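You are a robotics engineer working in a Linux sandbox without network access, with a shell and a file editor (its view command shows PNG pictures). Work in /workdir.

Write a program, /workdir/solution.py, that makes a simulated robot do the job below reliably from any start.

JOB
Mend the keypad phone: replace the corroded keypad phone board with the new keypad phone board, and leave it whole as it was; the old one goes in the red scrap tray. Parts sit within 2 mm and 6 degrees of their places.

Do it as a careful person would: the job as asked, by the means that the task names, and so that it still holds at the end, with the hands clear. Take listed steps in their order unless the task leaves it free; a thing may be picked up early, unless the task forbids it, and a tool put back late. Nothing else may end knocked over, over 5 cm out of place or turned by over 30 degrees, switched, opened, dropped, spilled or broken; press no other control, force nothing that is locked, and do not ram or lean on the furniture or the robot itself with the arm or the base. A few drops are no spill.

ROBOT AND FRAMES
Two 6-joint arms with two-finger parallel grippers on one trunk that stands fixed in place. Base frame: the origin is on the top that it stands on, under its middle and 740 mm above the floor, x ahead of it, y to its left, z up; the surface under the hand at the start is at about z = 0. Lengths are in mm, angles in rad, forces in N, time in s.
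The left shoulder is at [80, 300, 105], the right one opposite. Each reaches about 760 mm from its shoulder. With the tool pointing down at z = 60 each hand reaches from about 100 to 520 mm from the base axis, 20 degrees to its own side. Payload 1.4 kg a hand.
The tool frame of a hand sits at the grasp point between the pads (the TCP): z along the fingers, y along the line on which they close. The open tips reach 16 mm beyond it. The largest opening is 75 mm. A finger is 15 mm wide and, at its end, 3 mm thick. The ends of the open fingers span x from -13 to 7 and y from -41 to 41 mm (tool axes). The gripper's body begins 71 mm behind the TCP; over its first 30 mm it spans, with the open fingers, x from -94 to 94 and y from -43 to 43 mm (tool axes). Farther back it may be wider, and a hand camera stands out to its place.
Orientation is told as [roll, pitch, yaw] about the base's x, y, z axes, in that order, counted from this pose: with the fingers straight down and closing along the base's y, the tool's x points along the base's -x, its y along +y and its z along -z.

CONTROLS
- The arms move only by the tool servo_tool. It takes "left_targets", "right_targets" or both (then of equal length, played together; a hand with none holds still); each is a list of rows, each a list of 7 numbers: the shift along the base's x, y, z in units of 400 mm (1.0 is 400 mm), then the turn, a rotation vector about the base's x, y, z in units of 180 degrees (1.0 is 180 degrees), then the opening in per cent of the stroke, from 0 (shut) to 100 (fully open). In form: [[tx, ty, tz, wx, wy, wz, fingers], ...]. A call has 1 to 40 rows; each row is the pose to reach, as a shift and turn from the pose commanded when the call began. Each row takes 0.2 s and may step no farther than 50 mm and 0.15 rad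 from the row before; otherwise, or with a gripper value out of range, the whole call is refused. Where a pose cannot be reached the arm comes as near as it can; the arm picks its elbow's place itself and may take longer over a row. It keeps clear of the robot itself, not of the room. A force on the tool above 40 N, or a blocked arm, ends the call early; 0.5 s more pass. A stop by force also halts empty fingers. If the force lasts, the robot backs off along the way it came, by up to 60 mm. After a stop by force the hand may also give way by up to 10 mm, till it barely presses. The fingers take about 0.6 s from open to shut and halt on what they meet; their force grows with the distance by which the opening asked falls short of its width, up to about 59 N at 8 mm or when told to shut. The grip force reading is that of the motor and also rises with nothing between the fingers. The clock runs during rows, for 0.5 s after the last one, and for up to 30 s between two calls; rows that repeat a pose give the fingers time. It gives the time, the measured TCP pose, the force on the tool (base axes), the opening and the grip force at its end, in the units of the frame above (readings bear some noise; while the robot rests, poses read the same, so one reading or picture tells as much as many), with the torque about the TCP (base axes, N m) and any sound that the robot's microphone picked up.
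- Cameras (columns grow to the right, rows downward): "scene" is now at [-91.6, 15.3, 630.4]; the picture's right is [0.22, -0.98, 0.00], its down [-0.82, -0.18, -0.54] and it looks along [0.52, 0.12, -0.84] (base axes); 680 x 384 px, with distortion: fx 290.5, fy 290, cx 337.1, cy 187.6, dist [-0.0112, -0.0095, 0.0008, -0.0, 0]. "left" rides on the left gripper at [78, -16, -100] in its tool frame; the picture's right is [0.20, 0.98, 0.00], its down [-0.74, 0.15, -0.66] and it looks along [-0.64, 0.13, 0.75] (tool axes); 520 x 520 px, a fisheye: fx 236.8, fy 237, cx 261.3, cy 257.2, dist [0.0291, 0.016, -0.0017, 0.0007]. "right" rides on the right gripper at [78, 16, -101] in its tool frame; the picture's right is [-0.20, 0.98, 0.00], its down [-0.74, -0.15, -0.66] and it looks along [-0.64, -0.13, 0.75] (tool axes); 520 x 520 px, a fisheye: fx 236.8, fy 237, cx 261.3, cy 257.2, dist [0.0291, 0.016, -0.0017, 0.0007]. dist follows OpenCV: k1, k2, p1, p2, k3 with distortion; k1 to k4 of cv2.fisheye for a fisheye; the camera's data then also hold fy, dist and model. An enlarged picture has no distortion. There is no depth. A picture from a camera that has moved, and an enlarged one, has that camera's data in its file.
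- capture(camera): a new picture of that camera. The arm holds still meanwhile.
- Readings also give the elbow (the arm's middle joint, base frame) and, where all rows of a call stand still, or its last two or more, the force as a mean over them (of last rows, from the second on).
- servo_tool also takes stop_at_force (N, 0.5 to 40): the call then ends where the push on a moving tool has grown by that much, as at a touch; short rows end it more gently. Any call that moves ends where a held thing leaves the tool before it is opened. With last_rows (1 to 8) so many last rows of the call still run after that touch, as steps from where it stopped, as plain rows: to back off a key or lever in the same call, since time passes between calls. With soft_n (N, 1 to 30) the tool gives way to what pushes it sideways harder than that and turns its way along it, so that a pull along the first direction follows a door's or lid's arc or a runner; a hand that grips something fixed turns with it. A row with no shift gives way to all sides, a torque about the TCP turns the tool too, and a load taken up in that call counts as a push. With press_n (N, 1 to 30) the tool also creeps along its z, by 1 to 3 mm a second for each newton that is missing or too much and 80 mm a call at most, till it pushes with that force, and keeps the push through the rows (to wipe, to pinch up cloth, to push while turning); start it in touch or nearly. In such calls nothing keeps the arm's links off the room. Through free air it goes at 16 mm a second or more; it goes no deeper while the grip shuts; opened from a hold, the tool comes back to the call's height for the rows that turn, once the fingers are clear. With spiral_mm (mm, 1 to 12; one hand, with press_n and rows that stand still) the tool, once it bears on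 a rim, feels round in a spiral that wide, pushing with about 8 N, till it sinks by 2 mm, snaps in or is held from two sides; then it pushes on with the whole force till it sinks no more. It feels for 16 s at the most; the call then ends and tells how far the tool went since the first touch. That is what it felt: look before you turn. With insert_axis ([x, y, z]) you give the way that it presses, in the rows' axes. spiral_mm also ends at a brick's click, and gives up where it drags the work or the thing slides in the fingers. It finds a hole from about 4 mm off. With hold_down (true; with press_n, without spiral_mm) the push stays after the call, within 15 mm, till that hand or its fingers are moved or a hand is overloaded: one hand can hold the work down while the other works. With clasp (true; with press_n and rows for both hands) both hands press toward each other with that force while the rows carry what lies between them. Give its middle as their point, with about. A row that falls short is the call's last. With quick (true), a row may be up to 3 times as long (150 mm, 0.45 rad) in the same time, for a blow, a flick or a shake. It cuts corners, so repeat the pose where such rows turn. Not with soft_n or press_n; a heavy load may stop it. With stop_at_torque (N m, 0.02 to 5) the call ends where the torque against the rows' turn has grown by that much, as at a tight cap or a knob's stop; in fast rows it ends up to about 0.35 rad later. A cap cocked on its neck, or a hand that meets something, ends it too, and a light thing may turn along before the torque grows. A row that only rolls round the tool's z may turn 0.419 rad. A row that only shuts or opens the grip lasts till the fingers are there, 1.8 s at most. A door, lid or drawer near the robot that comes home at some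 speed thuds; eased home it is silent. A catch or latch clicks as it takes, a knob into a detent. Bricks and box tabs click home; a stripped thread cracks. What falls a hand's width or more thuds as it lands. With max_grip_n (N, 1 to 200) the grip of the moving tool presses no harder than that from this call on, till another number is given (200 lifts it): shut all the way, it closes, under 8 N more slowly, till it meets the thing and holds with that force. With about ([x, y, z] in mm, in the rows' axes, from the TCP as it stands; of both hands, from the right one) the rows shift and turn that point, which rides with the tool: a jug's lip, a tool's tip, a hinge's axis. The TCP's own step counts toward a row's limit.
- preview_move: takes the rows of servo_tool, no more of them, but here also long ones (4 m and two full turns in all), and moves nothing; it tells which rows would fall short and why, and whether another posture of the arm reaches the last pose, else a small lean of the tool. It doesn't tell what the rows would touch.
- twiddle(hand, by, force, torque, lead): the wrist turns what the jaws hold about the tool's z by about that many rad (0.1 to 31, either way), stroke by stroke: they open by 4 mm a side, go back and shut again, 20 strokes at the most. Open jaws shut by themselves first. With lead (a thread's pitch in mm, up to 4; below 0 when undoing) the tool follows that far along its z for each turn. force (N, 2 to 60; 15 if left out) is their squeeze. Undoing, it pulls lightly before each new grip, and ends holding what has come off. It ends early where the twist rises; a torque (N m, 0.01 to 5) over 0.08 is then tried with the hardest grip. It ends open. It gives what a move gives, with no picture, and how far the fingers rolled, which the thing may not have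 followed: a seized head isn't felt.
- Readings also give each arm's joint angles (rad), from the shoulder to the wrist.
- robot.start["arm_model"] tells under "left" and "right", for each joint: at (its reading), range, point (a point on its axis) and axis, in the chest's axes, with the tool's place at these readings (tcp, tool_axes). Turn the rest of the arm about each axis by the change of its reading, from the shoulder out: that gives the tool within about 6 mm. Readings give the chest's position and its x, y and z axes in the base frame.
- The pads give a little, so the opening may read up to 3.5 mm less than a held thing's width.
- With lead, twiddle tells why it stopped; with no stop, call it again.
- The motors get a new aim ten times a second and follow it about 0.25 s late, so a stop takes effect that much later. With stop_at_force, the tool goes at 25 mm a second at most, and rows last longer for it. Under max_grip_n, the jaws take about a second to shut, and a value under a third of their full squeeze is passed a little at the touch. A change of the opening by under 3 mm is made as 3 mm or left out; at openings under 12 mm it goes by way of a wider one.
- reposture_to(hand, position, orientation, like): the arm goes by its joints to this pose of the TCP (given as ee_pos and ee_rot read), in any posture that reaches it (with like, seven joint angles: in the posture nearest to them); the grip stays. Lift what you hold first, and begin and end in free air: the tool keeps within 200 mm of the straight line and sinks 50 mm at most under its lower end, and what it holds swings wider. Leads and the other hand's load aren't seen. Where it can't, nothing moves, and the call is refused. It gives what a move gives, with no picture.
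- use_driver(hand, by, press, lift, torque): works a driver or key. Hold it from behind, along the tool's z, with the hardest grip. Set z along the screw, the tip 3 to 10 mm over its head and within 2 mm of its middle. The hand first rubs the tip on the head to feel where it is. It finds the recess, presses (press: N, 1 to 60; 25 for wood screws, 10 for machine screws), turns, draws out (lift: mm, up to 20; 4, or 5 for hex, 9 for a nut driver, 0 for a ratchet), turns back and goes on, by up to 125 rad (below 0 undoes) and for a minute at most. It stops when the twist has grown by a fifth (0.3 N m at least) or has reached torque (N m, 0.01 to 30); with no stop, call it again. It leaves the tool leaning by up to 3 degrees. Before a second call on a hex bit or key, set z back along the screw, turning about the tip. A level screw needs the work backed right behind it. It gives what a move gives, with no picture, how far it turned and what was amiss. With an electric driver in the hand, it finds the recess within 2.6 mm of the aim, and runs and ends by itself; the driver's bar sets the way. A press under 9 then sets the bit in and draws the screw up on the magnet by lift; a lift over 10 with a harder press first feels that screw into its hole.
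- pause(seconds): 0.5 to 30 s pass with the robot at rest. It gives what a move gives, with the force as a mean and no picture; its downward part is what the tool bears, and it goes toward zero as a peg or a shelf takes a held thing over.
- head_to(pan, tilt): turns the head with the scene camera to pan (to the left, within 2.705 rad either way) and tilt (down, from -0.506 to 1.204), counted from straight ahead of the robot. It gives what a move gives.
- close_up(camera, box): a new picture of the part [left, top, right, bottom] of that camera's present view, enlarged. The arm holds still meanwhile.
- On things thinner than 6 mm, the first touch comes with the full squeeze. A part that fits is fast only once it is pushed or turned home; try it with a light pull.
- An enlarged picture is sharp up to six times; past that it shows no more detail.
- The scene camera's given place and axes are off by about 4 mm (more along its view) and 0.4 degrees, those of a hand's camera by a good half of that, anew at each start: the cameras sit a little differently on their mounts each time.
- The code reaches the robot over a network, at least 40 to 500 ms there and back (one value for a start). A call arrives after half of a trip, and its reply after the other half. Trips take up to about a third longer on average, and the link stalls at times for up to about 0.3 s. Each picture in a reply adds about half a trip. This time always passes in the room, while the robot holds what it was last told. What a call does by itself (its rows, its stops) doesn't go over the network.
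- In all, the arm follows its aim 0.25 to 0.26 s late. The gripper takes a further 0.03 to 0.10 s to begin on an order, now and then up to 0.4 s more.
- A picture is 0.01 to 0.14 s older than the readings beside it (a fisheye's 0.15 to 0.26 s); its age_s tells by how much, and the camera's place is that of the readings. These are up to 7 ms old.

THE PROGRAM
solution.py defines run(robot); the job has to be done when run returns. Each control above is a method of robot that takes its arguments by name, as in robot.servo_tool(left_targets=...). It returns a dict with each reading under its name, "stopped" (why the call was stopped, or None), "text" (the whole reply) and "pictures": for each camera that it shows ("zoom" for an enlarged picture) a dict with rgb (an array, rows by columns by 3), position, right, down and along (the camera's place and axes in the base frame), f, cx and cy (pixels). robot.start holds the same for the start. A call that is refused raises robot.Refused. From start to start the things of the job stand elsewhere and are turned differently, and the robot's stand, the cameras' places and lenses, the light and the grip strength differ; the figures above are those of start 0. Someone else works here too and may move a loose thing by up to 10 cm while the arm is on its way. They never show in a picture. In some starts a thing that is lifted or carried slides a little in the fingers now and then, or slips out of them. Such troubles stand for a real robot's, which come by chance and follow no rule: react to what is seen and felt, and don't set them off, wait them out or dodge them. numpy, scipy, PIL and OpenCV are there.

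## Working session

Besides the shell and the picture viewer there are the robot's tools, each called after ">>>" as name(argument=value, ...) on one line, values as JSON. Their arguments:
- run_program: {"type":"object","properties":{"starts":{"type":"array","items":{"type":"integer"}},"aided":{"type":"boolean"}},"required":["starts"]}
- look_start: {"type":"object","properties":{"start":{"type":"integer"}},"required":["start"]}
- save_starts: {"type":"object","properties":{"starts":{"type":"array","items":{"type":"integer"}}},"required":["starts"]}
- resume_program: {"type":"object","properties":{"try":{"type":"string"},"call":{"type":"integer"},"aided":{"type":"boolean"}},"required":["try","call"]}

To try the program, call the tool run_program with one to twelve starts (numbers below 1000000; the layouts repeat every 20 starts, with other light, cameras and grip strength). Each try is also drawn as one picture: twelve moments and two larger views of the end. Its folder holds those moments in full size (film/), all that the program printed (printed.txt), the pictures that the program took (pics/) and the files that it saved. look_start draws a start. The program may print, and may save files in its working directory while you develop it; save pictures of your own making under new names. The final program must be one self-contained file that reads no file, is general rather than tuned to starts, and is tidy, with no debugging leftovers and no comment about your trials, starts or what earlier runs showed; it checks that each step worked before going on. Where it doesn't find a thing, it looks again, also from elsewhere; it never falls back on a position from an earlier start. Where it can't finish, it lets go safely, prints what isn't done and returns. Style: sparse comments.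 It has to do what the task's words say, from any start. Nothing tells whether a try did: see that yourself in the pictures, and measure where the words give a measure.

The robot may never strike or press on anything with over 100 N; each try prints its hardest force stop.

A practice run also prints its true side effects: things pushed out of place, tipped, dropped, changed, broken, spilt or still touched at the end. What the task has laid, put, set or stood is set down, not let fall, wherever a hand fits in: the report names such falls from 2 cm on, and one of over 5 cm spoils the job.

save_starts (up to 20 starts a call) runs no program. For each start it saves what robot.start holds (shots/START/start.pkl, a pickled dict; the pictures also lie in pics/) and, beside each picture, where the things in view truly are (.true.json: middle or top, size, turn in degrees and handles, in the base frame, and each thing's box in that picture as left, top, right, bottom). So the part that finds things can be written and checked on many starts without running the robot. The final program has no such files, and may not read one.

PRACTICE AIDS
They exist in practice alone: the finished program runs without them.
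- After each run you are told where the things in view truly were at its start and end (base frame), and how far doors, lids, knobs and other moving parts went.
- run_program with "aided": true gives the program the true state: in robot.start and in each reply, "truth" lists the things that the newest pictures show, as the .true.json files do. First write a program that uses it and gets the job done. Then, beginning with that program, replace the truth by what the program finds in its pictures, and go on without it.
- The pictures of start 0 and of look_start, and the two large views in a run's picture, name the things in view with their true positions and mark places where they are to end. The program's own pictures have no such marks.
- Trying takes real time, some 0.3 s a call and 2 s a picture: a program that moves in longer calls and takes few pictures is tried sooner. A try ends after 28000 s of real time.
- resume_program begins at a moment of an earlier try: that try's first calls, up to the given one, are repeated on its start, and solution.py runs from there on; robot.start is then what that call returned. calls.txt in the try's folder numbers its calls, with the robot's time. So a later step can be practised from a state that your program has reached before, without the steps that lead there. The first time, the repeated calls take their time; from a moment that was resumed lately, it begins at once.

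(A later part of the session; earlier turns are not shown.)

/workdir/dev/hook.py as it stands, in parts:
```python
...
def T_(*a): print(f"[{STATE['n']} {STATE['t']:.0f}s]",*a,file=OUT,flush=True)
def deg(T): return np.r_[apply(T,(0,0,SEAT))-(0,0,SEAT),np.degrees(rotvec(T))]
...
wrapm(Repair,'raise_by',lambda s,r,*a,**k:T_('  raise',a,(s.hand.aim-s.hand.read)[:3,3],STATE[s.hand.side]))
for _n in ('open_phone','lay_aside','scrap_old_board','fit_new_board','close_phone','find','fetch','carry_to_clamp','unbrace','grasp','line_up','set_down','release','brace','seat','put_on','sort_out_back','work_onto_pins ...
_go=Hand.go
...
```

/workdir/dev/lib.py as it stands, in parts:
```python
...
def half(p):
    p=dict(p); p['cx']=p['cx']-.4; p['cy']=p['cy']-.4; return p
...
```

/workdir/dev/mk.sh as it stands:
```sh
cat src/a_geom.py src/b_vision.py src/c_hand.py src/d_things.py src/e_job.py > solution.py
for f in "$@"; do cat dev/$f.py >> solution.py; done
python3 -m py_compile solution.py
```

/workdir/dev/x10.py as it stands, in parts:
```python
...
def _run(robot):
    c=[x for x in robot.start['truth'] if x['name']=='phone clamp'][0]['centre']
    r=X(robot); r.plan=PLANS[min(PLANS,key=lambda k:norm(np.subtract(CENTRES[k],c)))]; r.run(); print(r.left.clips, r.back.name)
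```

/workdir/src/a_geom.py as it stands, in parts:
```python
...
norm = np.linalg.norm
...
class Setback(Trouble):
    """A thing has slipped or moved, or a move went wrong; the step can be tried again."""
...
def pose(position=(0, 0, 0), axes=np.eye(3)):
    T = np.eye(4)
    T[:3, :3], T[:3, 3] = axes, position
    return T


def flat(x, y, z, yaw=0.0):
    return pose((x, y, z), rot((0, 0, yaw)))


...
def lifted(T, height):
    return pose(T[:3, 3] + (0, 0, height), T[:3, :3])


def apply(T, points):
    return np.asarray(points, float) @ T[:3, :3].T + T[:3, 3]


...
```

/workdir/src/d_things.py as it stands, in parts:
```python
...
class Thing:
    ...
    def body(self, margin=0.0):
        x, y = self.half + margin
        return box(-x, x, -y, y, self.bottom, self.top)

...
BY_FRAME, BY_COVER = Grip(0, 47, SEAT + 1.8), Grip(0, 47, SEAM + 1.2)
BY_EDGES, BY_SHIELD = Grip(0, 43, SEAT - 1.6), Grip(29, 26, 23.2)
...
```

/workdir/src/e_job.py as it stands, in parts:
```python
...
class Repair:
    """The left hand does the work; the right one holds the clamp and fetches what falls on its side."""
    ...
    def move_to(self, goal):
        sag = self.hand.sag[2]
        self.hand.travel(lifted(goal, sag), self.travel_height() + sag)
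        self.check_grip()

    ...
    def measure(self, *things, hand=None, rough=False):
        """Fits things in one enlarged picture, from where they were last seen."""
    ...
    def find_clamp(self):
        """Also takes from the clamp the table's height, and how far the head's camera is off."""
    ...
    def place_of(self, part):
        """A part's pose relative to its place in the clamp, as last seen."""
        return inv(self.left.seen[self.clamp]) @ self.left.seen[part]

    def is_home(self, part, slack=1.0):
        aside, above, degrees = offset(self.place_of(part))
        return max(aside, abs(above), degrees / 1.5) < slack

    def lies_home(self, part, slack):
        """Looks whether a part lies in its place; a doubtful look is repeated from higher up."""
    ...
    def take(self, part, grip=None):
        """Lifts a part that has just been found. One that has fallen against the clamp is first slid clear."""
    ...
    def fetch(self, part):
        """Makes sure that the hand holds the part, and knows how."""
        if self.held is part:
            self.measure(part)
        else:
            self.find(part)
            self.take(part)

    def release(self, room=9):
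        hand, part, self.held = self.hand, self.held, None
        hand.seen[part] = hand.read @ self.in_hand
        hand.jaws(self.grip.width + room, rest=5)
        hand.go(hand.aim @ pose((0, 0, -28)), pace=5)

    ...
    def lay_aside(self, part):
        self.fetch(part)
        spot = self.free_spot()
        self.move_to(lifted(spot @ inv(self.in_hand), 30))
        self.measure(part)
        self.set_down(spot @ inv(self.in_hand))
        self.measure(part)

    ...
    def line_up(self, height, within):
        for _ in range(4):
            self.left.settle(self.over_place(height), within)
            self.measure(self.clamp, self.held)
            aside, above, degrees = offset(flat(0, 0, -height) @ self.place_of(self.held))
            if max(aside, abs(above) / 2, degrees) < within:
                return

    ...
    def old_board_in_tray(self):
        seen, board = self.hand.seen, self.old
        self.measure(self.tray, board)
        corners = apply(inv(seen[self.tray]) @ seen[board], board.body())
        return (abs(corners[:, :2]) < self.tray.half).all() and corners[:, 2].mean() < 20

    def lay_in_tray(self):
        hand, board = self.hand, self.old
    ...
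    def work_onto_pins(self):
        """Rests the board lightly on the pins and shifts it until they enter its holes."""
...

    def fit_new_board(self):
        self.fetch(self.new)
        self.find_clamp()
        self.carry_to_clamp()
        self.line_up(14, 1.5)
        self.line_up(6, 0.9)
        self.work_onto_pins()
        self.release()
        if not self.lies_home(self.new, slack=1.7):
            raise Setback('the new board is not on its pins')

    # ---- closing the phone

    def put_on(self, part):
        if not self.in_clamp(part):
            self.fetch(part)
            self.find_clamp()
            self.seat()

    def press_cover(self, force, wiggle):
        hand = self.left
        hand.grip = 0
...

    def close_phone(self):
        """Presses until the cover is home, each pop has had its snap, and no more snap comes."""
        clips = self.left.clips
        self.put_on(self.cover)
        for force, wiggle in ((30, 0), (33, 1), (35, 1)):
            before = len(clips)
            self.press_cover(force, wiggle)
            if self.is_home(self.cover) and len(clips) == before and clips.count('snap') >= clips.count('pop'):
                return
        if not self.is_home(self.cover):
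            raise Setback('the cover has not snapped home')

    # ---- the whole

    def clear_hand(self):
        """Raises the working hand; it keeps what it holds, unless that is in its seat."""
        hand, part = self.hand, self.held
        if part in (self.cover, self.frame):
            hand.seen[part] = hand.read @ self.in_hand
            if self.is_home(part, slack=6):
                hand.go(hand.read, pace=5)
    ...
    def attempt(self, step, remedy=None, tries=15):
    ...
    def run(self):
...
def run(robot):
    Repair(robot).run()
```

```bash
cd /workdir && cp -r src old/src_052 && python3 - <<'EOF'
p='src/e_job.py'
s=open(p).read()
old='''        seen, board = self.hand.seen, self.old
        self.measure(self.tray, board)
        corners'''
new='''        seen, board = self.hand.seen, self.old
        try:
            self.measure(self.tray, board)
        except Setback:
            return False
        corners'''
assert old in s
open(p,'w').write(s.replace(old,new))
EOF
cat > dev/x12.py <<'EOF'

# fault injection: things are not where they were last seen
class X(Repair):
    done=set()
    def shove(self,tag,thing,d,a=0.3):
        if tag in self.done: return None
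        self.done.add(tag); T=self.hand.seen[thing]; d=np.r_[d,0]
        self.hand.seen[thing]=pose(d)@T@flat(0,0,0,a); T_('SHOVE',tag,d); print('SHOVE',tag,end='; '); return d
    def grasp(self,part,grip,*nearby):
        if part is self.new: self.shove('new',part,(20,85))
        if part is self.cover and not nearby:
            v=(self.hand.seen[part]-self.hand.seen[self.clamp])[:2,3]; self.shove('back',part,80*v/norm(v),-0.3)
        Repair.grasp(self,part,grip,*nearby)
    def find(self,thing):
        r=Repair.find(self,thing)
        if thing is self.tray: self.shove('tray',thing,(-40,80),0.2)
        return r
    def set_down(self,goal,room=9):
        if self.held is self.old and room==7:
            d=self.shove('tray2',self.tray,self.late,0)
            if d is not None: goal=pose(d)@goal; self.move_to(lifted(goal,30))
        Repair.set_down(self,goal,room)
    def carry_to_clamp(self):
        self.shove('clamp '+self.held.name,self.clamp,(-50,60),0.2); Repair.carry_to_clamp(self)
    def brace(self):
        self.shove('brace',self.clamp,(40,50),0.1); Repair.brace(self)
def _run(robot):
    c=[x for x in robot.start['truth'] if x['name']=='phone clamp'][0]['centre']
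    r=X(robot); r.done=set(); r.late={13:(0,85),7:(0,45),17:(-60,20)}.get({320:13,367:7,300:17}.get(round(c[0])),(0,80)); r.run()
EOF
sh dev/mk.sh hook x12
```

```text
(no output)
```

>>> run_program(starts=[613,607,617], aided=true)

```text
start 613: the program ran to its end; ended at 1140 s after 511 calls; force stops 0; side effects: none; picture: runs/053_start613/film.png
truly, at the start (base frame, mm): phone clamp middle [320.0, 111.0, 18.0], turned -109.0 degrees; new keypad phone board middle [345.0, 320.0, 15.0], turned -90.0 degrees; blue front shell middle [320.0, 111.0, 22.0], turned -109.0 degrees; black middle frame middle [320.0, 111.0, 26.0], turned -109.0 degrees; blue battery cover middle [320.0, 111.0, 31.0], turned -109.0 degrees; red scrap tray inside top [345.0, -120.0, 8.0], turned -90.0 degrees; water damage lesson board middle [365.0, 150.0, 7.0], turned -90.0 degrees; red scrap tray middle [345.0, -120.0, 14.0], turned -90.0 degrees; leaflet middle [635.0, 150.0, 133.0], turned -90.0 degrees
truly, at the end (base frame, mm): phone clamp middle [320.0, 111.0, 18.0], turned -109.0 degrees; new keypad phone board middle [320.0, 111.0, 24.0], turned -109.0 degrees; blue front shell middle [320.0, 111.0, 22.0], turned -109.0 degrees; black middle frame middle [320.0, 111.0, 26.0], turned -109.0 degrees; blue battery cover middle [320.0, 111.0, 31.0], turned -109.0 degrees; corroded keypad phone board middle [346.0, -120.0, 10.0], turned -90.0 degrees; red scrap tray inside top [345.0, -120.0, 8.0], turned -90.0 degrees; water damage lesson board middle [365.0, 150.0, 7.0], turned -90.0 degrees; red scrap tray middle [345.0, -120.0, 14.0], turned -90.0 degrees; leaflet middle [635.0, 150.0, 133.0], turned -90.0 degrees
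SHOVE brace; the phone clamp is not where it was; trying again
5F SHOVE tray; the scrap tray is not where it was; trying again
SHOVE tray2; the corroded board is not inside the tray; trying again
SHOVE new; the new board is not where it was; trying again
SHOVE clamp new board; the phone clamp is not where it was; trying again
SHOVE back; the cover is not where it was; trying again
SHOVE clamp cover; the phone clamp is not where it was; trying again
the cover has not snapped home; trying again
the cover has not snapped home; trying again
the cover has not snapped home; trying again
the cover has not snapped home; trying again
the cover has not snapped home; trying again
the cover has not snapped home; trying again
the cover has not snapped home; trying again
The phone is mended.

start 607: the program ran to its end; ended at 1271 s after 638 calls; force stops 0; side effects: none; picture: runs/053_start607/film.png
truly, at the start (base frame, mm): phone clamp middle [367.0, 154.0, 18.0], turned -132.0 degrees; new keypad phone board middle [329.0, 299.0, 15.0], turned -89.0 degrees; blue front shell middle [367.0, 154.0, 22.0], turned -132.0 degrees; black middle frame middle [367.0, 154.0, 26.0], turned -132.0 degrees; blue battery cover middle [367.0, 154.0, 31.0], turned -132.0 degrees; red scrap tray inside top [337.0, -141.0, 8.0], turned -89.0 degrees; red scrap tray middle [337.0, -141.0, 14.0], turned -89.0 degrees; water damage lesson board middle [352.0, 130.0, 7.0], turned -89.0 degrees; leaflet middle [635.0, 150.0, 133.0], turned -90.0 degrees
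truly, at the end (base frame, mm): phone clamp middle [367.0, 155.0, 18.0], turned -132.0 degrees; new keypad phone board middle [367.0, 155.0, 24.0], turned -134.0 degrees; blue front shell middle [367.0, 155.0, 22.0], turned -132.0 degrees; black middle frame middle [367.0, 156.0, 27.0], turned -132.0 degrees; blue battery cover middle [367.0, 155.0, 32.0], turned -133.0 degrees; corroded keypad phone board middle [336.0, -144.0, 10.0], turned -90.0 degrees; red scrap tray inside top [338.0, -141.0, 8.0], turned -89.0 degrees; water damage lesson board middle [352.0, 130.0, 7.0], turned -89.0 degrees; red scrap tray middle [338.0, -141.0, 14.0], turned -89.0 degrees; leaflet middle [635.0, 150.0, 133.0], turned -90.0 degrees
SHOVE brace; the phone clamp is not where it was; trying again
11F SHOVE tray; the scrap tray is not where it was; trying again
STOP 120 stopped in row 7 (left hand): the held thing left the tool; the commanded pose is now the 
the left arm was cut short (stopped in row 7 (left hand): the held thing left the tool; the commanded pose is now the measured one); trying again
SHOVE new; the new board is not where it was; trying again
SHOVE clamp new board; the phone clamp is not where it was; trying again
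SHOVE back; the cover is not where it was; trying again
SHOVE clamp cover; the phone clamp is not where it was; trying again
the cover has not snapped home; trying again
the cover has not snapped home; trying again
the cover has not snapped home; trying again
the cover has not snapped home; trying again
the cover has not snapped home; trying again
the cover has not snapped home; trying again
the cover has not snapped home; trying again
the cover has not snapped home; trying again
the cover has not snapped home; trying again
the cover has not snapped home; trying again
the cover has not snapped home; trying again
the cover has not snapped home; trying again
the cover has not snapped home; trying again
the cover has not snapped home; trying again
Stopped, as the cover has not snapped home. Not done: close the phone.

start 617: the program ran to its end; ended at 932 s after 419 calls; force stops 0; side effects: none; picture: runs/053_start617/film.png
truly, at the start (base frame, mm): phone clamp middle [300.0, 185.0, 18.0], turned -95.0 degrees; new keypad phone board middle [288.0, 310.0, 15.0], turned -90.0 degrees; blue front shell middle [300.0, 185.0, 22.0], turned -95.0 degrees; black middle frame middle [300.0, 185.0, 26.0], turned -95.0 degrees; blue battery cover middle [300.0, 185.0, 31.0], turned -95.0 degrees; red scrap tray inside top [289.0, -130.0, 8.0], turned -90.0 degrees; water damage lesson board middle [309.0, 140.0, 7.0], turned -90.0 degrees; red scrap tray middle [289.0, -130.0, 14.0], turned -90.0 degrees; leaflet middle [585.0, 150.0, 133.0], turned -90.0 degrees
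truly, at the end (base frame, mm): phone clamp middle [300.0, 185.0, 18.0], turned -95.0 degrees; new keypad phone board middle [300.0, 185.0, 24.0], turned -94.0 degrees; blue front shell middle [300.0, 185.0, 22.0], turned -95.0 degrees; black middle frame middle [300.0, 185.0, 26.0], turned -95.0 degrees; blue battery cover middle [300.0, 185.0, 31.0], turned -95.0 degrees; corroded keypad phone board middle [288.0, -129.0, 10.0], turned -90.0 degrees; red scrap tray inside top [289.0, -129.0, 8.0], turned -90.0 degrees; water damage lesson board middle [308.0, 140.0, 7.0], turned -90.0 degrees; red scrap tray middle [289.0, -129.0, 14.0], turned -90.0 degrees; leaflet middle [585.0, 150.0, 133.0], turned -90.0 degrees
SHOVE brace; the phone clamp is not where it was; trying again
5F SHOVE tray; the scrap tray is not where it was; trying again
SHOVE tray2; the corroded board is not inside the tray; trying again
SHOVE new; the new board is not where it was; trying again
SHOVE clamp new board; the phone clamp is not where it was; trying again
SHOVE back; REACH 237 row 4 (row 4: joint 4 at its end (1 is at the shoulder); short by 19.0 mm and 0.07 rad)
the left arm was cut short (out of reach); trying again
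SHOVE clamp cover; the phone clamp is not where it was; trying again
the cover has not snapped home; trying again
the cover has not snapped home; trying again
the cover has not snapped home; trying again
the cover has not snapped home; trying again
the cover has not snapped home; trying again
The phone is mended.
```

```bash
cd /workdir && for s in 607 617; do echo == $s; n=$(grep -n "SHOVE clamp cover" runs/053_start$s/trace.txt | cut -d: -f1); sed -n "$((n-12)),$((n+48))p" runs/053_start$s/trace.txt | grep -v -E "raise|> (unbrace|recover|put_on|sort_out)" | cut -c1-230; done
```

```text
== 607
[239 474s] > grasp cover 
[242 483s]   m l ['cover'] 0.96/205 tip [ 0.02  0.15 47.28] [-0.1  0.4  0. ]   f [0.6 0.4 0.1] op 56.0
[245 491s]   m l ['cover'] 0.96/205 tip [-0.35 -0.35 37.56] [-0.   0.3  0.1]   f [-1.4 -0.6 -0.8] op 56.0
[247 495s]   m l ['cover'] 0.95/203 tip [ 0.32  0.39 25.28] [-0.1 -0.1  0.3]   f [-0.5  0.7 -0.1] op 56.0
[250 504s]   m l ['cover'] 0.94/147 tip [ 0.4   0.33 25.13] [-0.1 -0.1  0.3]   inhand [-0.41 -0.33  0.17  0.06  0.11 -0.28] f [ 4.3 -0.2 -0.8] op 47.0
[250 504s] > find phone clamp
[251 507s]   travel l [415. 202.  66.] miss [-0.3  0.7 -4.7] [ 1.  -0.1 -0.2] calls 1
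[252 507s]   glance left phone clamp True [367.35 151.18   0.09] -45 [0.68, 0.78, 0.93, 0.98, 0.9, 0.65, 0.51, 0.38, 0.31]
[253 507s]   m l ['phone'] 0.98/535 tip [ 1.91 68.08 50.43] [0.3 0.3 0.1]   f [-1.   0.2 -0.8] op 47.0
[253 507s]   lean 0 floor 0.8
[253 507s] > seat
[253 507s] SHOVE clamp cover [-50  60   0]
[253 507s] > carry_to_clamp
[254 510s]   travel l [318. 213.  68.] miss [-0.4  0.3 -3.5] [ 0.4 -0.7  0.1] calls 1
[255 510s] ! measure phone clamp cover the phone clamp is not where it was
[255 510s] ! carry_to_clamp the phone clamp is not where it was
[255 510s] ! seat the phone clamp is not where it was
[255 510s] ! put_on cover the phone clamp is not where it was
[256 515s] > fetch cover
[257 515s]   m l ['cover'] 1.00/156 0.12/53 0.29/149 0.93/145 tip [ 0.45  0.41 25.  ] [ 0.4 -0.2  0.3]   inhand [-0.46 -0.42  0.31 -0.41  0.15 -0.28] f [ 0.6 -0.4  0.1] op 47.0
[257 515s] > find phone clamp
[258 517s]   travel l [353. 269.  66.] miss [ 1.2  2.3 -4.2] [ 0.9 -0.3  0.3] calls 1
[259 517s]   glance left phone clamp True [365.45 153.72   2.06] -45 [0.7, 0.81, 0.9, 0.9, 0.89, 0.76, 0.57, 0.44, 0.35]
[260 520s]   travel l [414. 203.  66.] miss [ 0.5  0.4 -5. ] [ 0.8  0.  -0.3] calls 1
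[261 520s]   glance left phone clamp True [365.44 149.58  -3.85] -45 [0.72, 0.83, 0.95, 0.93, 0.81, 0.61, 0.48, 0.36, 0.31]
[262 520s]   m l ['phone'] 0.99/536 tip [ 0.67 68.72 50.77] [ 0.5  0.2 -1.7]   f [-1.   0.7 -1. ] op 47.0
[262 520s]   lean 0 floor 0.8
[262 520s] > seat
[262 520s] > carry_to_clamp
[263 524s]   travel l [368. 153.  67.] miss [ 0.1  0.2 -2.8] [ 0.4 -0.5  0.1] calls 1
[264 524s]   m l ['phone', 'cover'] 0.97/150 0.96/408 tip [-0.71  0.41 50.49] [0.1 0.  0.1]  rel [-1.16  0.05 25.5  -0.01  0.23 -0.22]  inhand [-0.45 -0.37  0.31 -0.11  0.18 -0.29] f [ 1.6 -1.2  0.7] op 47.0
[264 524s] > line_up 18.8 1.5
[266 528s]   m l ['phone', 'cover'] 0.97/152 0.94/399 tip [ 0.47 -0.64 42.81] [-0.   0.1  0.3]  rel [-0.   -1.03 17.82 -0.23  0.34 -0.03]  inhand [-0.46 -0.39  0.31 -0.22  0.19 -0.31] f [ 0.1  0.1 -1.4] op 47.0
[266 528s] > line_up 12.500000000000004 1.0
[268 532s]   m l ['phone', 'cover'] 0.99/154 0.94/419 tip [ 0.43 -0.28 37.13] [-0.  -0.2  0.2]  rel [-0.03 -0.67 12.13 -0.2   0.04 -0.06]  inhand [-0.47 -0.39  0.31 -0.18  0.2  -0.3 ] f [ 0.   0.5 -0.5] op 47.0
[271 540s]   m l ['phone', 'cover'] 0.90/141 0.94/146 0.96/479 tip [-0.2  -0.33 26.3 ] [ 0.1 -0.   0.1]  rel [-0.61 -0.66  1.41 -0.41 -0.12 -0.06]  inhand [-0.42 -0.34  0.41 -0.55 -0.07 -0.16] f [ 0.4 -0.4  4.9] op 46.8
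[273 545s] pressed 28 ['pop'] [-1.5 -0.1  0.1]
[273 545s] > release
[275 549s] > close_phone
[276 549s]   m l ['phone', 'cover'] 0.95/584 1.00/214 tip [ 0.08 -0.12 49.22] [0.2 0.3 0.1]  rel [-0.52 -0.59  1.49 -0.41 -0.31 -0.32]  f [ 0.1 -1.1 -1.7] op 56.0
[276 549s] > press_cover 30 0
[281 562s] pressed 30 ['pop'] [-0.4  0.5  0. ]
[284 566s]   m l ['phone', 'cover'] 0.95/599 1.00/214 tip [-1.46 -0.59 51.4 ] [0.  0.3 0. ]  rel [-0.74 -0.58  1.54 -0.48 -0.3  -0.34]  f [ 0.6  0.6 -0.9] op 60.2
[284 566s] > press_cover 33 1
[288 578s] pressed 33 ['pop'] [ 0.6 -0.5  2.6]
[291 581s]   m l ['phone', 'cover'] 0.95/600 1.00/214 tip [ 0.35 -0.27 52.93] [ 0.1  0.1 -0.2]  rel [-0.94 -0.57  1.59 -0.56 -0.31 -0.28]  f [ 0.4 -0.7  0.2] op 60.2
[291 581s] > press_cover 35 1
[296 596s] pressed 35 ['pop'] [-1.3  0.   0.8]
[299 600s]   m l ['phone', 'cover'] 0.95/598 1.00/214 tip [ 0.55 -0.47 52.31] [0.3 0.2 0. ]  rel [-0.94 -0.56  1.55 -0.61 -0.31 -0.28]  f [-0.2  0.4 -0.7] op 60.4
[299 600s] ! close_phone the cover has not snapped home
== 617
[245 554s] > grasp cover 
[247 560s]   m l ['cover'] 0.96/205 tip [ 3.09  0.56 48.15] [-0.3  0.1 -0.1]   f [-1.2  0.8 -0.3] op 56.0
[251 572s]   m l ['cover'] 0.96/206 tip [-0.25 -0.32 36.88] [-0.2 -0.4 -0.1]   f [-0.1  0.7  0.4] op 56.0
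[253 577s]   m l ['cover'] 0.98/209 tip [ 0.08 -0.43 25.24] [-0.1  0.1  0. ]   f [-0.6 -0.6 -0.1] op 56.0
[256 582s]   m l ['cover'] 0.99/151 tip [ 0.12 -0.13 25.23] [-0.2  0.1  0.1]   inhand [-0.11  0.13  0.07  0.15 -0.11 -0.14] f [ 0.4 -0.1 -2. ] op 46.5
[256 582s] > find phone clamp
[257 586s]   travel l [309. 250.  60.] miss [ 0.7  1.2 -0.3] [-0.2  0.1  0.1] calls 1
[258 586s]   glance left phone clamp True [307.1  185.04  -1.52] -5 [0.7, 0.82, 0.94, 0.92, 0.78, 0.59, 0.44, 0.34, 0.3]
[259 586s]   m l ['phone'] 0.91/486 tip [ 0.35 65.23 44.56] [-1.5  1.9 -0.3]   f [ 0.6 -0.9 -0.6] op 46.5
[259 586s]   lean 0 floor -2.3
[259 586s] > seat
[259 586s] SHOVE clamp cover [-50  60   0]
[259 586s] > carry_to_clamp
[260 590s]   travel l [255. 244.  65.] miss [-1.   0.2 -1.3] [0.2 0.2 0.3] calls 1
[261 590s] ! measure phone clamp cover the phone clamp is not where it was
[261 590s] ! carry_to_clamp the phone clamp is not where it was
[261 590s] ! seat the phone clamp is not where it was
[261 590s] ! put_on cover the phone clamp is not where it was
[262 596s] > fetch cover
[263 596s]   m l ['cover'] 1.00/152 0.19/84 0.44/200 0.94/144 tip [ 0.81 -0.05 24.83] [0.2 0.4 0.2]   inhand [-0.79  0.04  0.47 -0.16 -0.44 -0.21] f [ 0.4  0.3 -0.8] op 46.5
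[263 596s] > find phone clamp
[264 598s]   travel l [248. 314.  62.] miss [-1.4  0.7 -1.2] [-0.4  0.9  0.2] calls 1
[265 598s]   glance left phone clamp True [302.18 193.86  -2.07] -5 [0.85, 1.09, 1.23, 1.26, 1.18, 0.83, 0.56, 0.41, 0.4]
[266 602s]   travel l [308. 264.  62.] miss [ 0.4 -0.2 -1. ] [ 0.3  0.8 -0.5] calls 1
[267 602s]   glance left phone clamp True [306.4  184.02  -8.19] -5 [0.71, 0.9, 1.07, 1.03, 0.88, 0.61, 0.46, 0.36, 0.31]
[268 602s]   m l ['phone'] 0.90/523 0.90/523 tip [-0.74 78.84 46.23] [-2.   1.5 -1.2]   f [0.  0.1 0.7] op 46.5
[268 602s]   lean 0 floor -2.9
[268 602s] > seat
[268 602s] > carry_to_clamp
[269 610s]   travel l [304. 184.  64.] miss [ 0.8  0.8 -1.3] [0.5 0.2 0.3] calls 1
[270 610s]   m l ['phone', 'cover'] 1.00/152 1.00/423 tip [ 1.32  2.56 48.11] [0.6 0.1 0.2]  rel [ 0.48  2.59 23.36  0.27 -0.23 -0.03]  inhand [-0.83  0.    0.55 -0.33 -0.32 -0.22] f [-0.7  1.4 -0.3] op 46.5
[270 610s] > line_up 18.8 1.5
[272 615s]   m l ['phone', 'cover'] 1.00/154 1.00/428 tip [ 0.9  -0.33 42.83] [0.6 0.2 0.1]  rel [ 0.1  -0.36 18.04  0.13 -0.23 -0.16]  inhand [-0.8  -0.05  0.5  -0.47 -0.38 -0.3 ] f [-2.9  0.5 -1.7] op 46.5
[272 615s] > line_up 12.500000000000004 1.0
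[275 624s]   m l ['phone', 'cover'] 0.99/152 1.00/439 tip [ 1.64  0.25 37.19] [0.4 0.3 0.6]  rel [ 0.82  0.28 12.44  0.02 -0.02  0.32]  inhand [-0.8   0.02  0.54 -0.4  -0.37 -0.24] f [ 0.6 -0.4 -1.4] op 46.5
[277 632s]   m l ['phone', 'cover'] 0.98/150 1.00/499 tip [ 0.4  -0.05 26.13] [ 0.2  0.6 -0. ]  rel [-0.39  0.09  1.37  0.12  0.07 -0.15]  inhand [-0.77  0.14  0.53 -0.03 -0.49 -0.11] f [-0.6  0.1  7.4] op 46.5
[279 636s] pressed 28 ['pop'] [ 2.4 -1.1  3.1]
[279 636s] > release
[281 641s] > close_phone
[282 641s]   m l ['phone', 'cover'] 0.99/605 1.00/213 tip [ 0.41  0.02 48.22] [0.4 0.7 0.1]  rel [-0.2   0.01  1.25  0.08 -0.38 -0.11]  f [-1.4  1.1 -2. ] op 56.3
[282 641s] > press_cover 30 0
[286 652s] pressed 30 ['pop'] [2.3 0.3 1.2]
[289 655s]   m l ['phone', 'cover'] 0.99/625 1.00/213 tip [-0.36 -0.23 53.98] [ 0.1  0.2 -0.3]  rel [-0.39  0.04  1.25 -0.04 -0.37  0.05]  f [ 0.2  1.  -0.2] op 60.2
[289 655s] > press_cover 33 1
[293 667s] pressed 33 ['pop'] [ 0.4 -1.4  2.1]
[296 671s]   m l ['phone', 'cover'] 0.99/631 1.00/214 tip [ 0.75  0.13 52.83] [0.3 0.1 0.1]  rel [-0.57  0.06  1.27 -0.05 -0.4   0.06]  f [ 0.1  0.  -1.3] op 60.2
[296 671s] > press_cover 35 1
[300 684s] pressed 35 ['pop'] [-0.2  0.8  2.5]
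[303 687s]   m l ['phone', 'cover'] 0.99/625 1.00/213 tip [ 0.47 -0.46 51.63] [-0.1 -0.   0.1]  rel [-0.63  0.03  1.25 -0.1  -0.44 -0.06]  f [-0.2  0.8 -0.6] op 60.2
[303 687s] ! close_phone the cover has not snapped home
```

```bash
cd /workdir && for s in 607 617 613; do echo == $s; n=$(grep -n "> work_onto_pins" runs/053_start$s/trace.txt | tail -1 | cut -d: -f1); sed -n "$((n-2)),$((n+9))p" runs/053_start$s/trace.txt | grep -E " m l|> " | cut -c1-230; grep -E "HEARD|truth.*new" runs/053_start$s/trace.txt | tail -4 | cut -c1-150; done; echo; for f in runs/05[12]*/trace.txt; do n=$(grep -n "> work_onto_pins" $f | tail -1 | cut -d: -f1); a=$(sed -n "$n,\$p" $f | grep -E "m l \['phone', 'new b'\]" | tail -1 | sed -E 's/.*rel (\[[^]]*\]).*/\1/'); m=$(grep -n "pressed 28" $f | tail -1 | cut -d: -f1); b=$(sed -n "1,${m}p" $f | grep -E "m l \['phone', 'cover'\]" | tail -1 | sed -E 's/.*rel (\[[^]]*\]).*/\1/'); echo $(basename $(dirname $f)) board $a back $b; done
```

```text
== 607
[175 357s] > line_up 6 0.9
[178 362s]   m l ['phone', 'new b'] 0.87/218 0.90/231 0.98/492 tip [30.01 -0.45 28.9 ] [ 0.9 -0.4  0.2]  rel [ 0.49 -0.29  5.4  -0.   -0.06  0.13]  inhand [-0.53  0.22 -0.09 -0.89  0.37 -0.03] f [-0.4 -0.4  0. ] op 25.0
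[178 362s] > work_onto_pins
[181 368s]   m l ['phone', 'new b'] 0.85/215 0.81/208 0.92/235 0.98/486 tip [29.62 -0.49 23.62] [ 1.  -0.5 -0. ]  rel [ 0.1  -0.28  0.42 -0.29  0.62 -0.03]  inhand [-0.52  0.19  0.23 -1.25  1.07 -0.02] f [ 0.5 -0.9  1.1] op 25.0
[181 368s] > release
[185 374s]   m l ['phone', 'new b'] 0.95/509 0.86/256 0.90/269 tip [27.58 -0.81 45.73] [ 0.7  0.4 -0.1]  rel [-0.12 -0.49 -0.66 -0.84  0.92 -1.26]  f [-4.7  2.5 -0.8] op 35.0
[185 374s] > put_on cover
[185 374s] > fetch cover
[185 374s] > find cover
[188 378s]   m l ['cover'] 0.99/195 0.85/168 tip [-0.63 -2.16 83.9 ] [ 1.2 -0.7  0.1]   f [0.1 0.1 0.3] op 35.0
[62 138s] HEARD pop
[70 146s] HEARD pop
[87 178s] HEARD snap
== 617
[224 518s] > line_up 6 0.9
[227 523s]   m l ['phone', 'new b'] 0.87/221 0.93/243 0.99/504 tip [30.32 -0.17 29.68] [ 1.  -1.2 -0.4]  rel [ 0.06  0.24  5.61  0.59 -0.42 -0.3 ]  inhand [-1.29  0.15 -0.24 -0.4   0.77  0.13] f [ 0.5  0.8 -0.2] op 24.8
[227 523s] > work_onto_pins
[229 531s]   m l ['phone', 'new b'] 0.94/243 0.97/483 tip [30.25  0.13 23.34] [-0.2 -0.4  0.1]  rel [-0.22  0.34  0.61 -5.02  0.95  0.17]  inhand [-1.47  0.26  0.68 -4.81  1.34  0.09] f [-0.4 -0.4  1.1] op 24.8
[229 531s] > release
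[233 536s]   m l ['phone', 'new b'] 0.93/502 0.81/241 0.81/241 0.93/275 tip [28.56 -0.48 47.08] [-0.3 -0.   0.2]  rel [ 0.25  0.25 -0.02 -0.36  0.91  1.54]  f [ 0.3 -0.6 -0.8] op 35.0
[233 536s] > put_on cover
[233 536s] > fetch cover
[233 536s] > find cover
[236 540s]   m l ['cover'] 0.95/187 0.85/167 tip [ 3.94 -2.48 83.25] [ 1.7  2.5 -0.3]   f [-1.5  0.9 -0.8] op 35.0
[63 139s] HEARD pop
[395 884s] HEARD snap
[396 886s] HEARD pop
[405 902s] HEARD snap
== 613
[247 563s] > line_up 6 0.9
[249 568s]   m l ['phone', 'new b'] 0.93/237 0.98/518 tip [29.72  0.08 30.09] [-0.4  3.2 -0.4]  rel [ 0.11  0.31  5.94 -0.69 -0.39  0.07]  inhand [-0.46  0.05 -2.58 -0.33 -3.56  0.44] f [-0.2 -0.4 -0.2] op 25.0
[249 568s] > work_onto_pins
[252 574s]   m l ['phone', 'new b'] 0.86/218 0.96/246 0.98/510 tip [29.83 -0.05 23.48] [ 0.2  3.5 -0.3]  rel [ 0.18  0.11 -0.5   0.89  0.31 -0.13]  inhand [-0.49 -0.02 -2.6   0.64 -3.22  0.22] f [ 1.2 -0.2  1.3] op 25.0
[252 574s] > release
[256 580s]   m l ['phone', 'new b'] 0.98/547 0.91/265 0.98/288 tip [31.19 -0.7  45.25] [ 0.5  3.9 -0.3]  rel [ 0.34  0.27 -0.62  0.93  0.38  1.34]  f [-0.3 -0.5 -0.4] op 35.0
[256 580s] > put_on cover
[256 580s] > fetch cover
[256 580s] > find cover
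[259 584s]   m l ['cover'] 0.98/192 0.85/167 tip [ 1.1   2.54 80.27] [-0.3  1.1 -0.1]   f [-1.4  0.9 -0.4] op 35.0
[68 155s] HEARD pop
[490 1094s] HEARD snap
[491 1096s] HEARD pop
[497 1110s] HEARD snap

051_start513 board [ 0.61 -0.14 -0.46 -0.27 0.25 0.13] back [-0.2 0.11 1.18 0.21 0.13 -0.01]
051_start514 board [ 0.63 0.21 -0.36 -0.03 0.31 -0.1 ] back [ 0.06 -0.14 0.97 0.13 -0.43 0.23]
051_start515 board [ 0.44 -0.2 -0.22 -0.13 0.42 0.02] back [-0.13 -0.2 1.19 0.24 -0.17 0.02]
051_start516 board [-0.08 -0.32 -0.11 -0.16 0.39 0.26] back [-0.76 -0.4 1.55 -0.32 -0.83 -0.24]
051_start517 board [ 0.64 -0.28 -0.5 -0.05 0.25 -0.02] back [-0.39 -0.22 1.64 -0.05 0.07 0. ]
051_start518 board [ 0.05 -0.12 -0.39 -0.1 0.34 -0.03] back [-0.86 0.01 1.77 -0.09 -0.35 -0.11]
051_start519 board [ 0.57 -0.15 -0.32 -0.24 0.28 -0.12] back [-0.49 -0.25 1.61 0.11 -0.19 0.05]
052_start108610 board [ 0.6 -0.2 -0.49 -0.26 0.26 -0.15] back [-0.23 -0.32 1.33 0.06 -0.12 0.01]
052_start120031 board [ 0.03 0.29 -0.48 -0.13 0.34 0.1 ] back [-0.44 -0.3 1.37 -0.14 0.02 -0.12]
052_start131452 board [ 0.69 -0.29 -0.31 -0.2 0.31 0.09] back [-0.99 -0.08 1.73 -1.56 -1.02 -0.29]
052_start18342 board [ 0.56 0.11 -0.42 -0.12 0.37 0.36] back [-0.86 -0.2 1.47 -0.51 -0.8 -0.06]
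052_start29763 board [ 0.78 -0.24 -0.64 -0. 0.16 -0.02] back [ 0.27 0.11 1.01 0.15 -0.06 0.09]
052_start40184 board [ 0.13 -0.29 -0.53 -0.28 0.31 -0.03] back [-0.08 -0.09 0.9 0.47 0.01 0.01]
052_start51505 board [ 0.08 0.2 -0.4 -0.07 0.36 -0.02] back [-0.29 -0.34 1.39 -0.25 -0.47 -0.05]
052_start62926 board [ 0.46 -0.29 -0.37 -0.31 0.37 -0.19] back [-0.51 -0.22 1.58 -0.14 0.12 -0.05]
052_start7021 board [ 0.58 -0.28 -0.47 -0.17 0.27 -0.01] back [0.25 0.06 0.98 0.56 0.46 0.07]
052_start74347 board [ 0.45 0.16 -0.2 -0.26 0.42 0.11] back [-0.47 -0.2 1.55 -0.13 -0.25 -0.15]
052_start85768 board [-0.03 -0.21 -0.38 -0.29 0.34 -0.11] back [-0.39 0.02 0.03 -0.1 -0.51 -0.06]
052_start97189 board [ 0.36 0.3 -0.43 -0.2 0.3 0.4 ] back [-0.42 -0.27 1.37 -0.28 -0.52 -0.01]
```

```bash
cd /workdir && python3 dev/see.py 3 0.9 053_607:181,185 053_617:229,233 053_613:256 052_7021:$(grep -E "m l \['phone', 'new b'\]" runs/052_start7021/trace.txt | tail -1 | sed -E 's/^\[([0-9]+).*/\1/'); cat dev/see.py | head -40
```

```text
exec(open('dev/lib.py').read())
import os
SH={len(s.points):s for s in (make_clamp().shape,make_cover().shape,make_frame().shape,make_board('').shape,make_tray().shape,finger_outline(75))}
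def shot_of(e):
    s=Shot(e['pic']); s.blocked=np.unpackbits(e['blocked'])[:s.blocked.size].reshape(s.blocked.shape); 
    return s.reduced('red') if e['size']==len(make_tray().shape.points) else s
if __name__=='__main__':
  ims=[]; sc=float(sys.argv[2])
  for arg in sys.argv[3:]:
    run,ns=arg.split(':'); a,b=run.split('_'); log=pickle.load(open(f'runs/{a}_start{b}/log.pkl','rb'))
    for n in map(int,ns.split(',')):
      es=[e for e in log if e['n']==n]
      if not es: print('none',n); continue
      im=cv2.resize(es[0]['pic']['rgb'],None,fx=sc,fy=sc,interpolation=cv2.INTER_CUBIC)
      for size in {e['size'] for e in es}:
        e=max((e for e in es if e['size']==size),key=lambda e:e['share']); sh=SH[size]; s=shot_of(e); T=e['T']
        if os.environ.get('G'): im=overlay(e['pic'],e['T0'],sh,e['others'],sc,(255,0,255),im)
        vis=sh.visible(inv(T)[:3,3],e['others'])&s.sees(s.project(apply(T,sh.points)))
        if vis.sum()<3: continue
        q=apply(T,sh.points[vis]); uv,nm,off,st=s.edges_near(q,sh.along[vis]@T[:3,:3].T,0.6)
        good=((abs(off)<np.maximum(1,0.25*s.f/q[:,2:]))&(st>0.08)).any(1)
        for (u,v),g in zip((uv+.5)*sc-.5,good): cv2.circle(im,(int(round(u)),int(round(v))),0 if sc<1.2 and g else 1,(0,255,0) if g else (255,0,0),-1)
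      cv2.putText(im,f"{n} "+' '.join(f"{e['share']:.2f}" for e in es),(4,14),0,.5,(255,255,0),1); ims.append(im)
  tile(ims,int(sys.argv[1]))
```

View /workdir/pics/m.png

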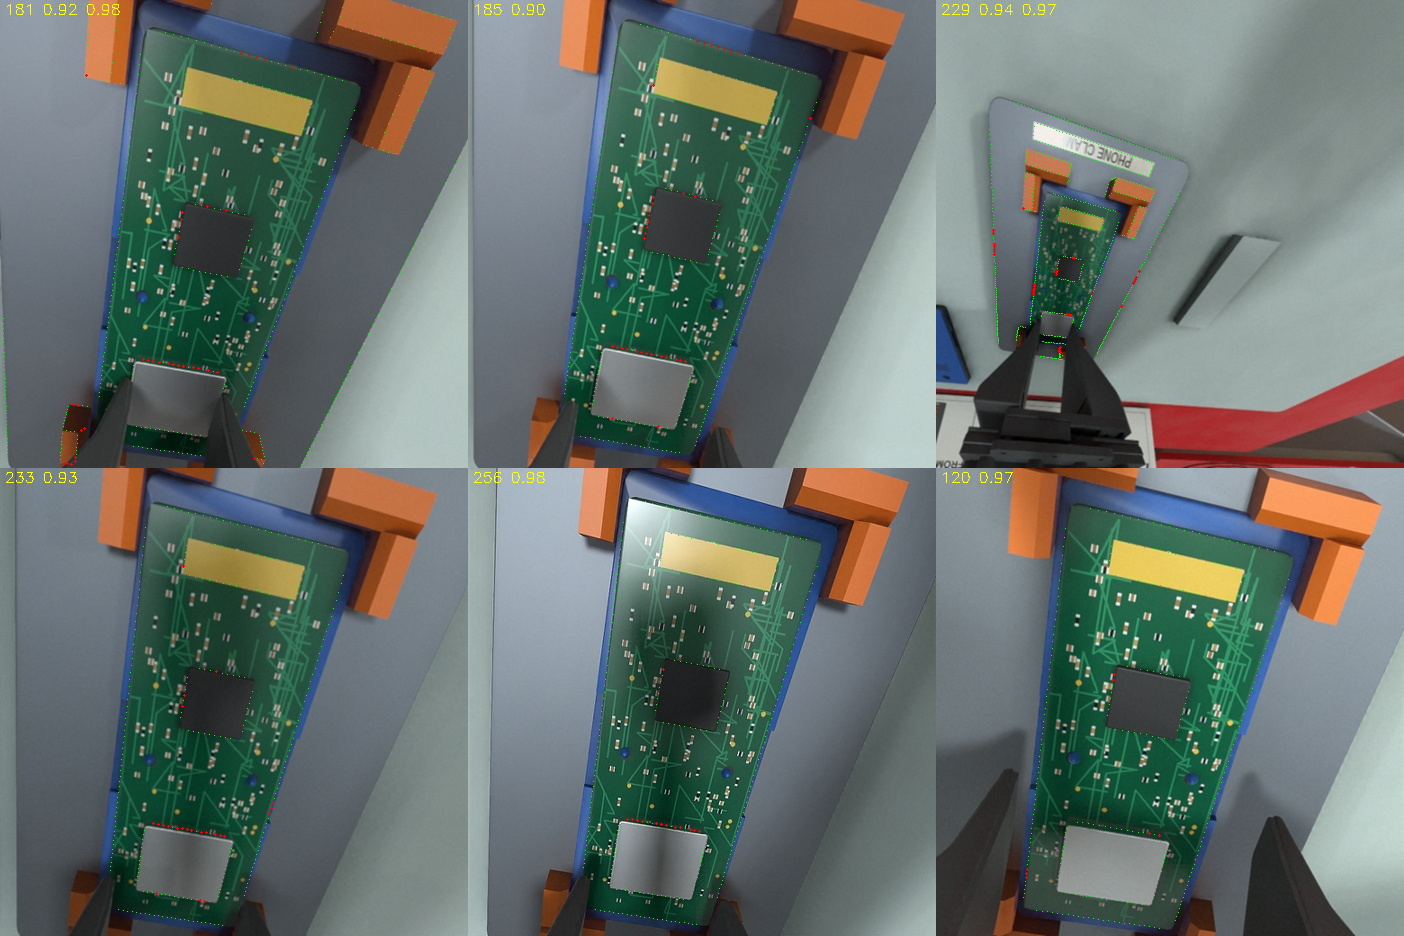

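```bash
cd /workdir && python3 - <<'EOF'
p='src/e_job.py'
s=open(p).read()
old=s[s.index("    def fit_new_board(self):"):s.index("    # ---- closing the phone")]
new='''    def fit_new_board(self):
        """Puts the board on its pins and squares it there, as a jutting corner would keep the frame open."""
        board = self.new
        self.stack = board.top
        for jut in (0.7, 0.7, 0.8, 0.9, 1.0):
            if self.in_clamp(board):
                corners = apply(self.place_of(board), board.body())
                if self.is_home(board, slack=1.7) and abs(corners[:, 1]).max() < board.half[1] + jut:
                    return
                self.grasp(board, BY_EDGES, self.clamp)
            else:
                self.fetch(board)
                self.find_clamp()
                self.carry_to_clamp()
                self.line_up(14, 1.5)
                self.line_up(6, 0.9)
            self.work_onto_pins()
            self.release()
        raise Setback('the new board does not lie square on its pins')

'''
s=s.replace(old,new)
old=s[s.index("    def close_phone(self):"):s.index("    # ---- the whole")]
new='''    def reopen(self):
        """Takes off a back that won't clip, and sees to the board under it."""
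        self.take(self.back, BY_FRAME)
        self.attempt(lambda: self.lay_aside(self.back))
        self.stack = self.new.top
        self.find_clamp()
        self.attempt(self.fit_new_board)

    def close_phone(self):
        """Presses until the cover is home, each pop has had its snap, and no more snap comes."""
        clips = self.left.clips
        self.put_on(self.cover)
        for force, wiggle in ((30, 0), (33, 1), (35, 1)):
            before = len(clips)
            self.press_cover(force, wiggle)
            clipped = clips.count('snap') >= clips.count('pop')
            if self.is_home(self.cover) and clipped and len(clips) == before:
                return
        if not self.is_home(self.cover):
            if not clipped and self.back is self.cover:
                self.reopen()
            raise Setback('the cover has not snapped home')

'''
s=s.replace(old,new)
open(p,'w').write(s)
EOF
cat > dev/x13.py <<'EOF'

# fault injection: the new board is taken by its shield; in some starts the first squaring is left out
class X(Repair):
    def fit_new_board(self):
        if not self.skip: return Repair.fit_new_board(self)
        self.fetch(self.new); self.find_clamp(); self.carry_to_clamp(); self.line_up(14,1.5); self.line_up(6,.9); self.work_onto_pins(); self.release()
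        self.lies_home(self.new,1.7); self.skip=False; print('left at',deg(self.place_of(self.new)))
    def in_clamp(self,part):
        r=Repair.in_clamp(self,part)
        if part is self.new and r: print('board',deg(self.place_of(part)))
        return r
def _run(robot):
    c=[x for x in robot.start['truth'] if x['name']=='phone clamp'][0]['centre']
    r=X(robot); r.skip=round(c[0]) in (367,300); next(r.new.grips); r.run()
EOF
sed -i "s/'pass_to_right','take')/'pass_to_right','take','reopen')/" dev/hook.py; sh dev/mk.sh hook x13
```

```text
(no output)
```

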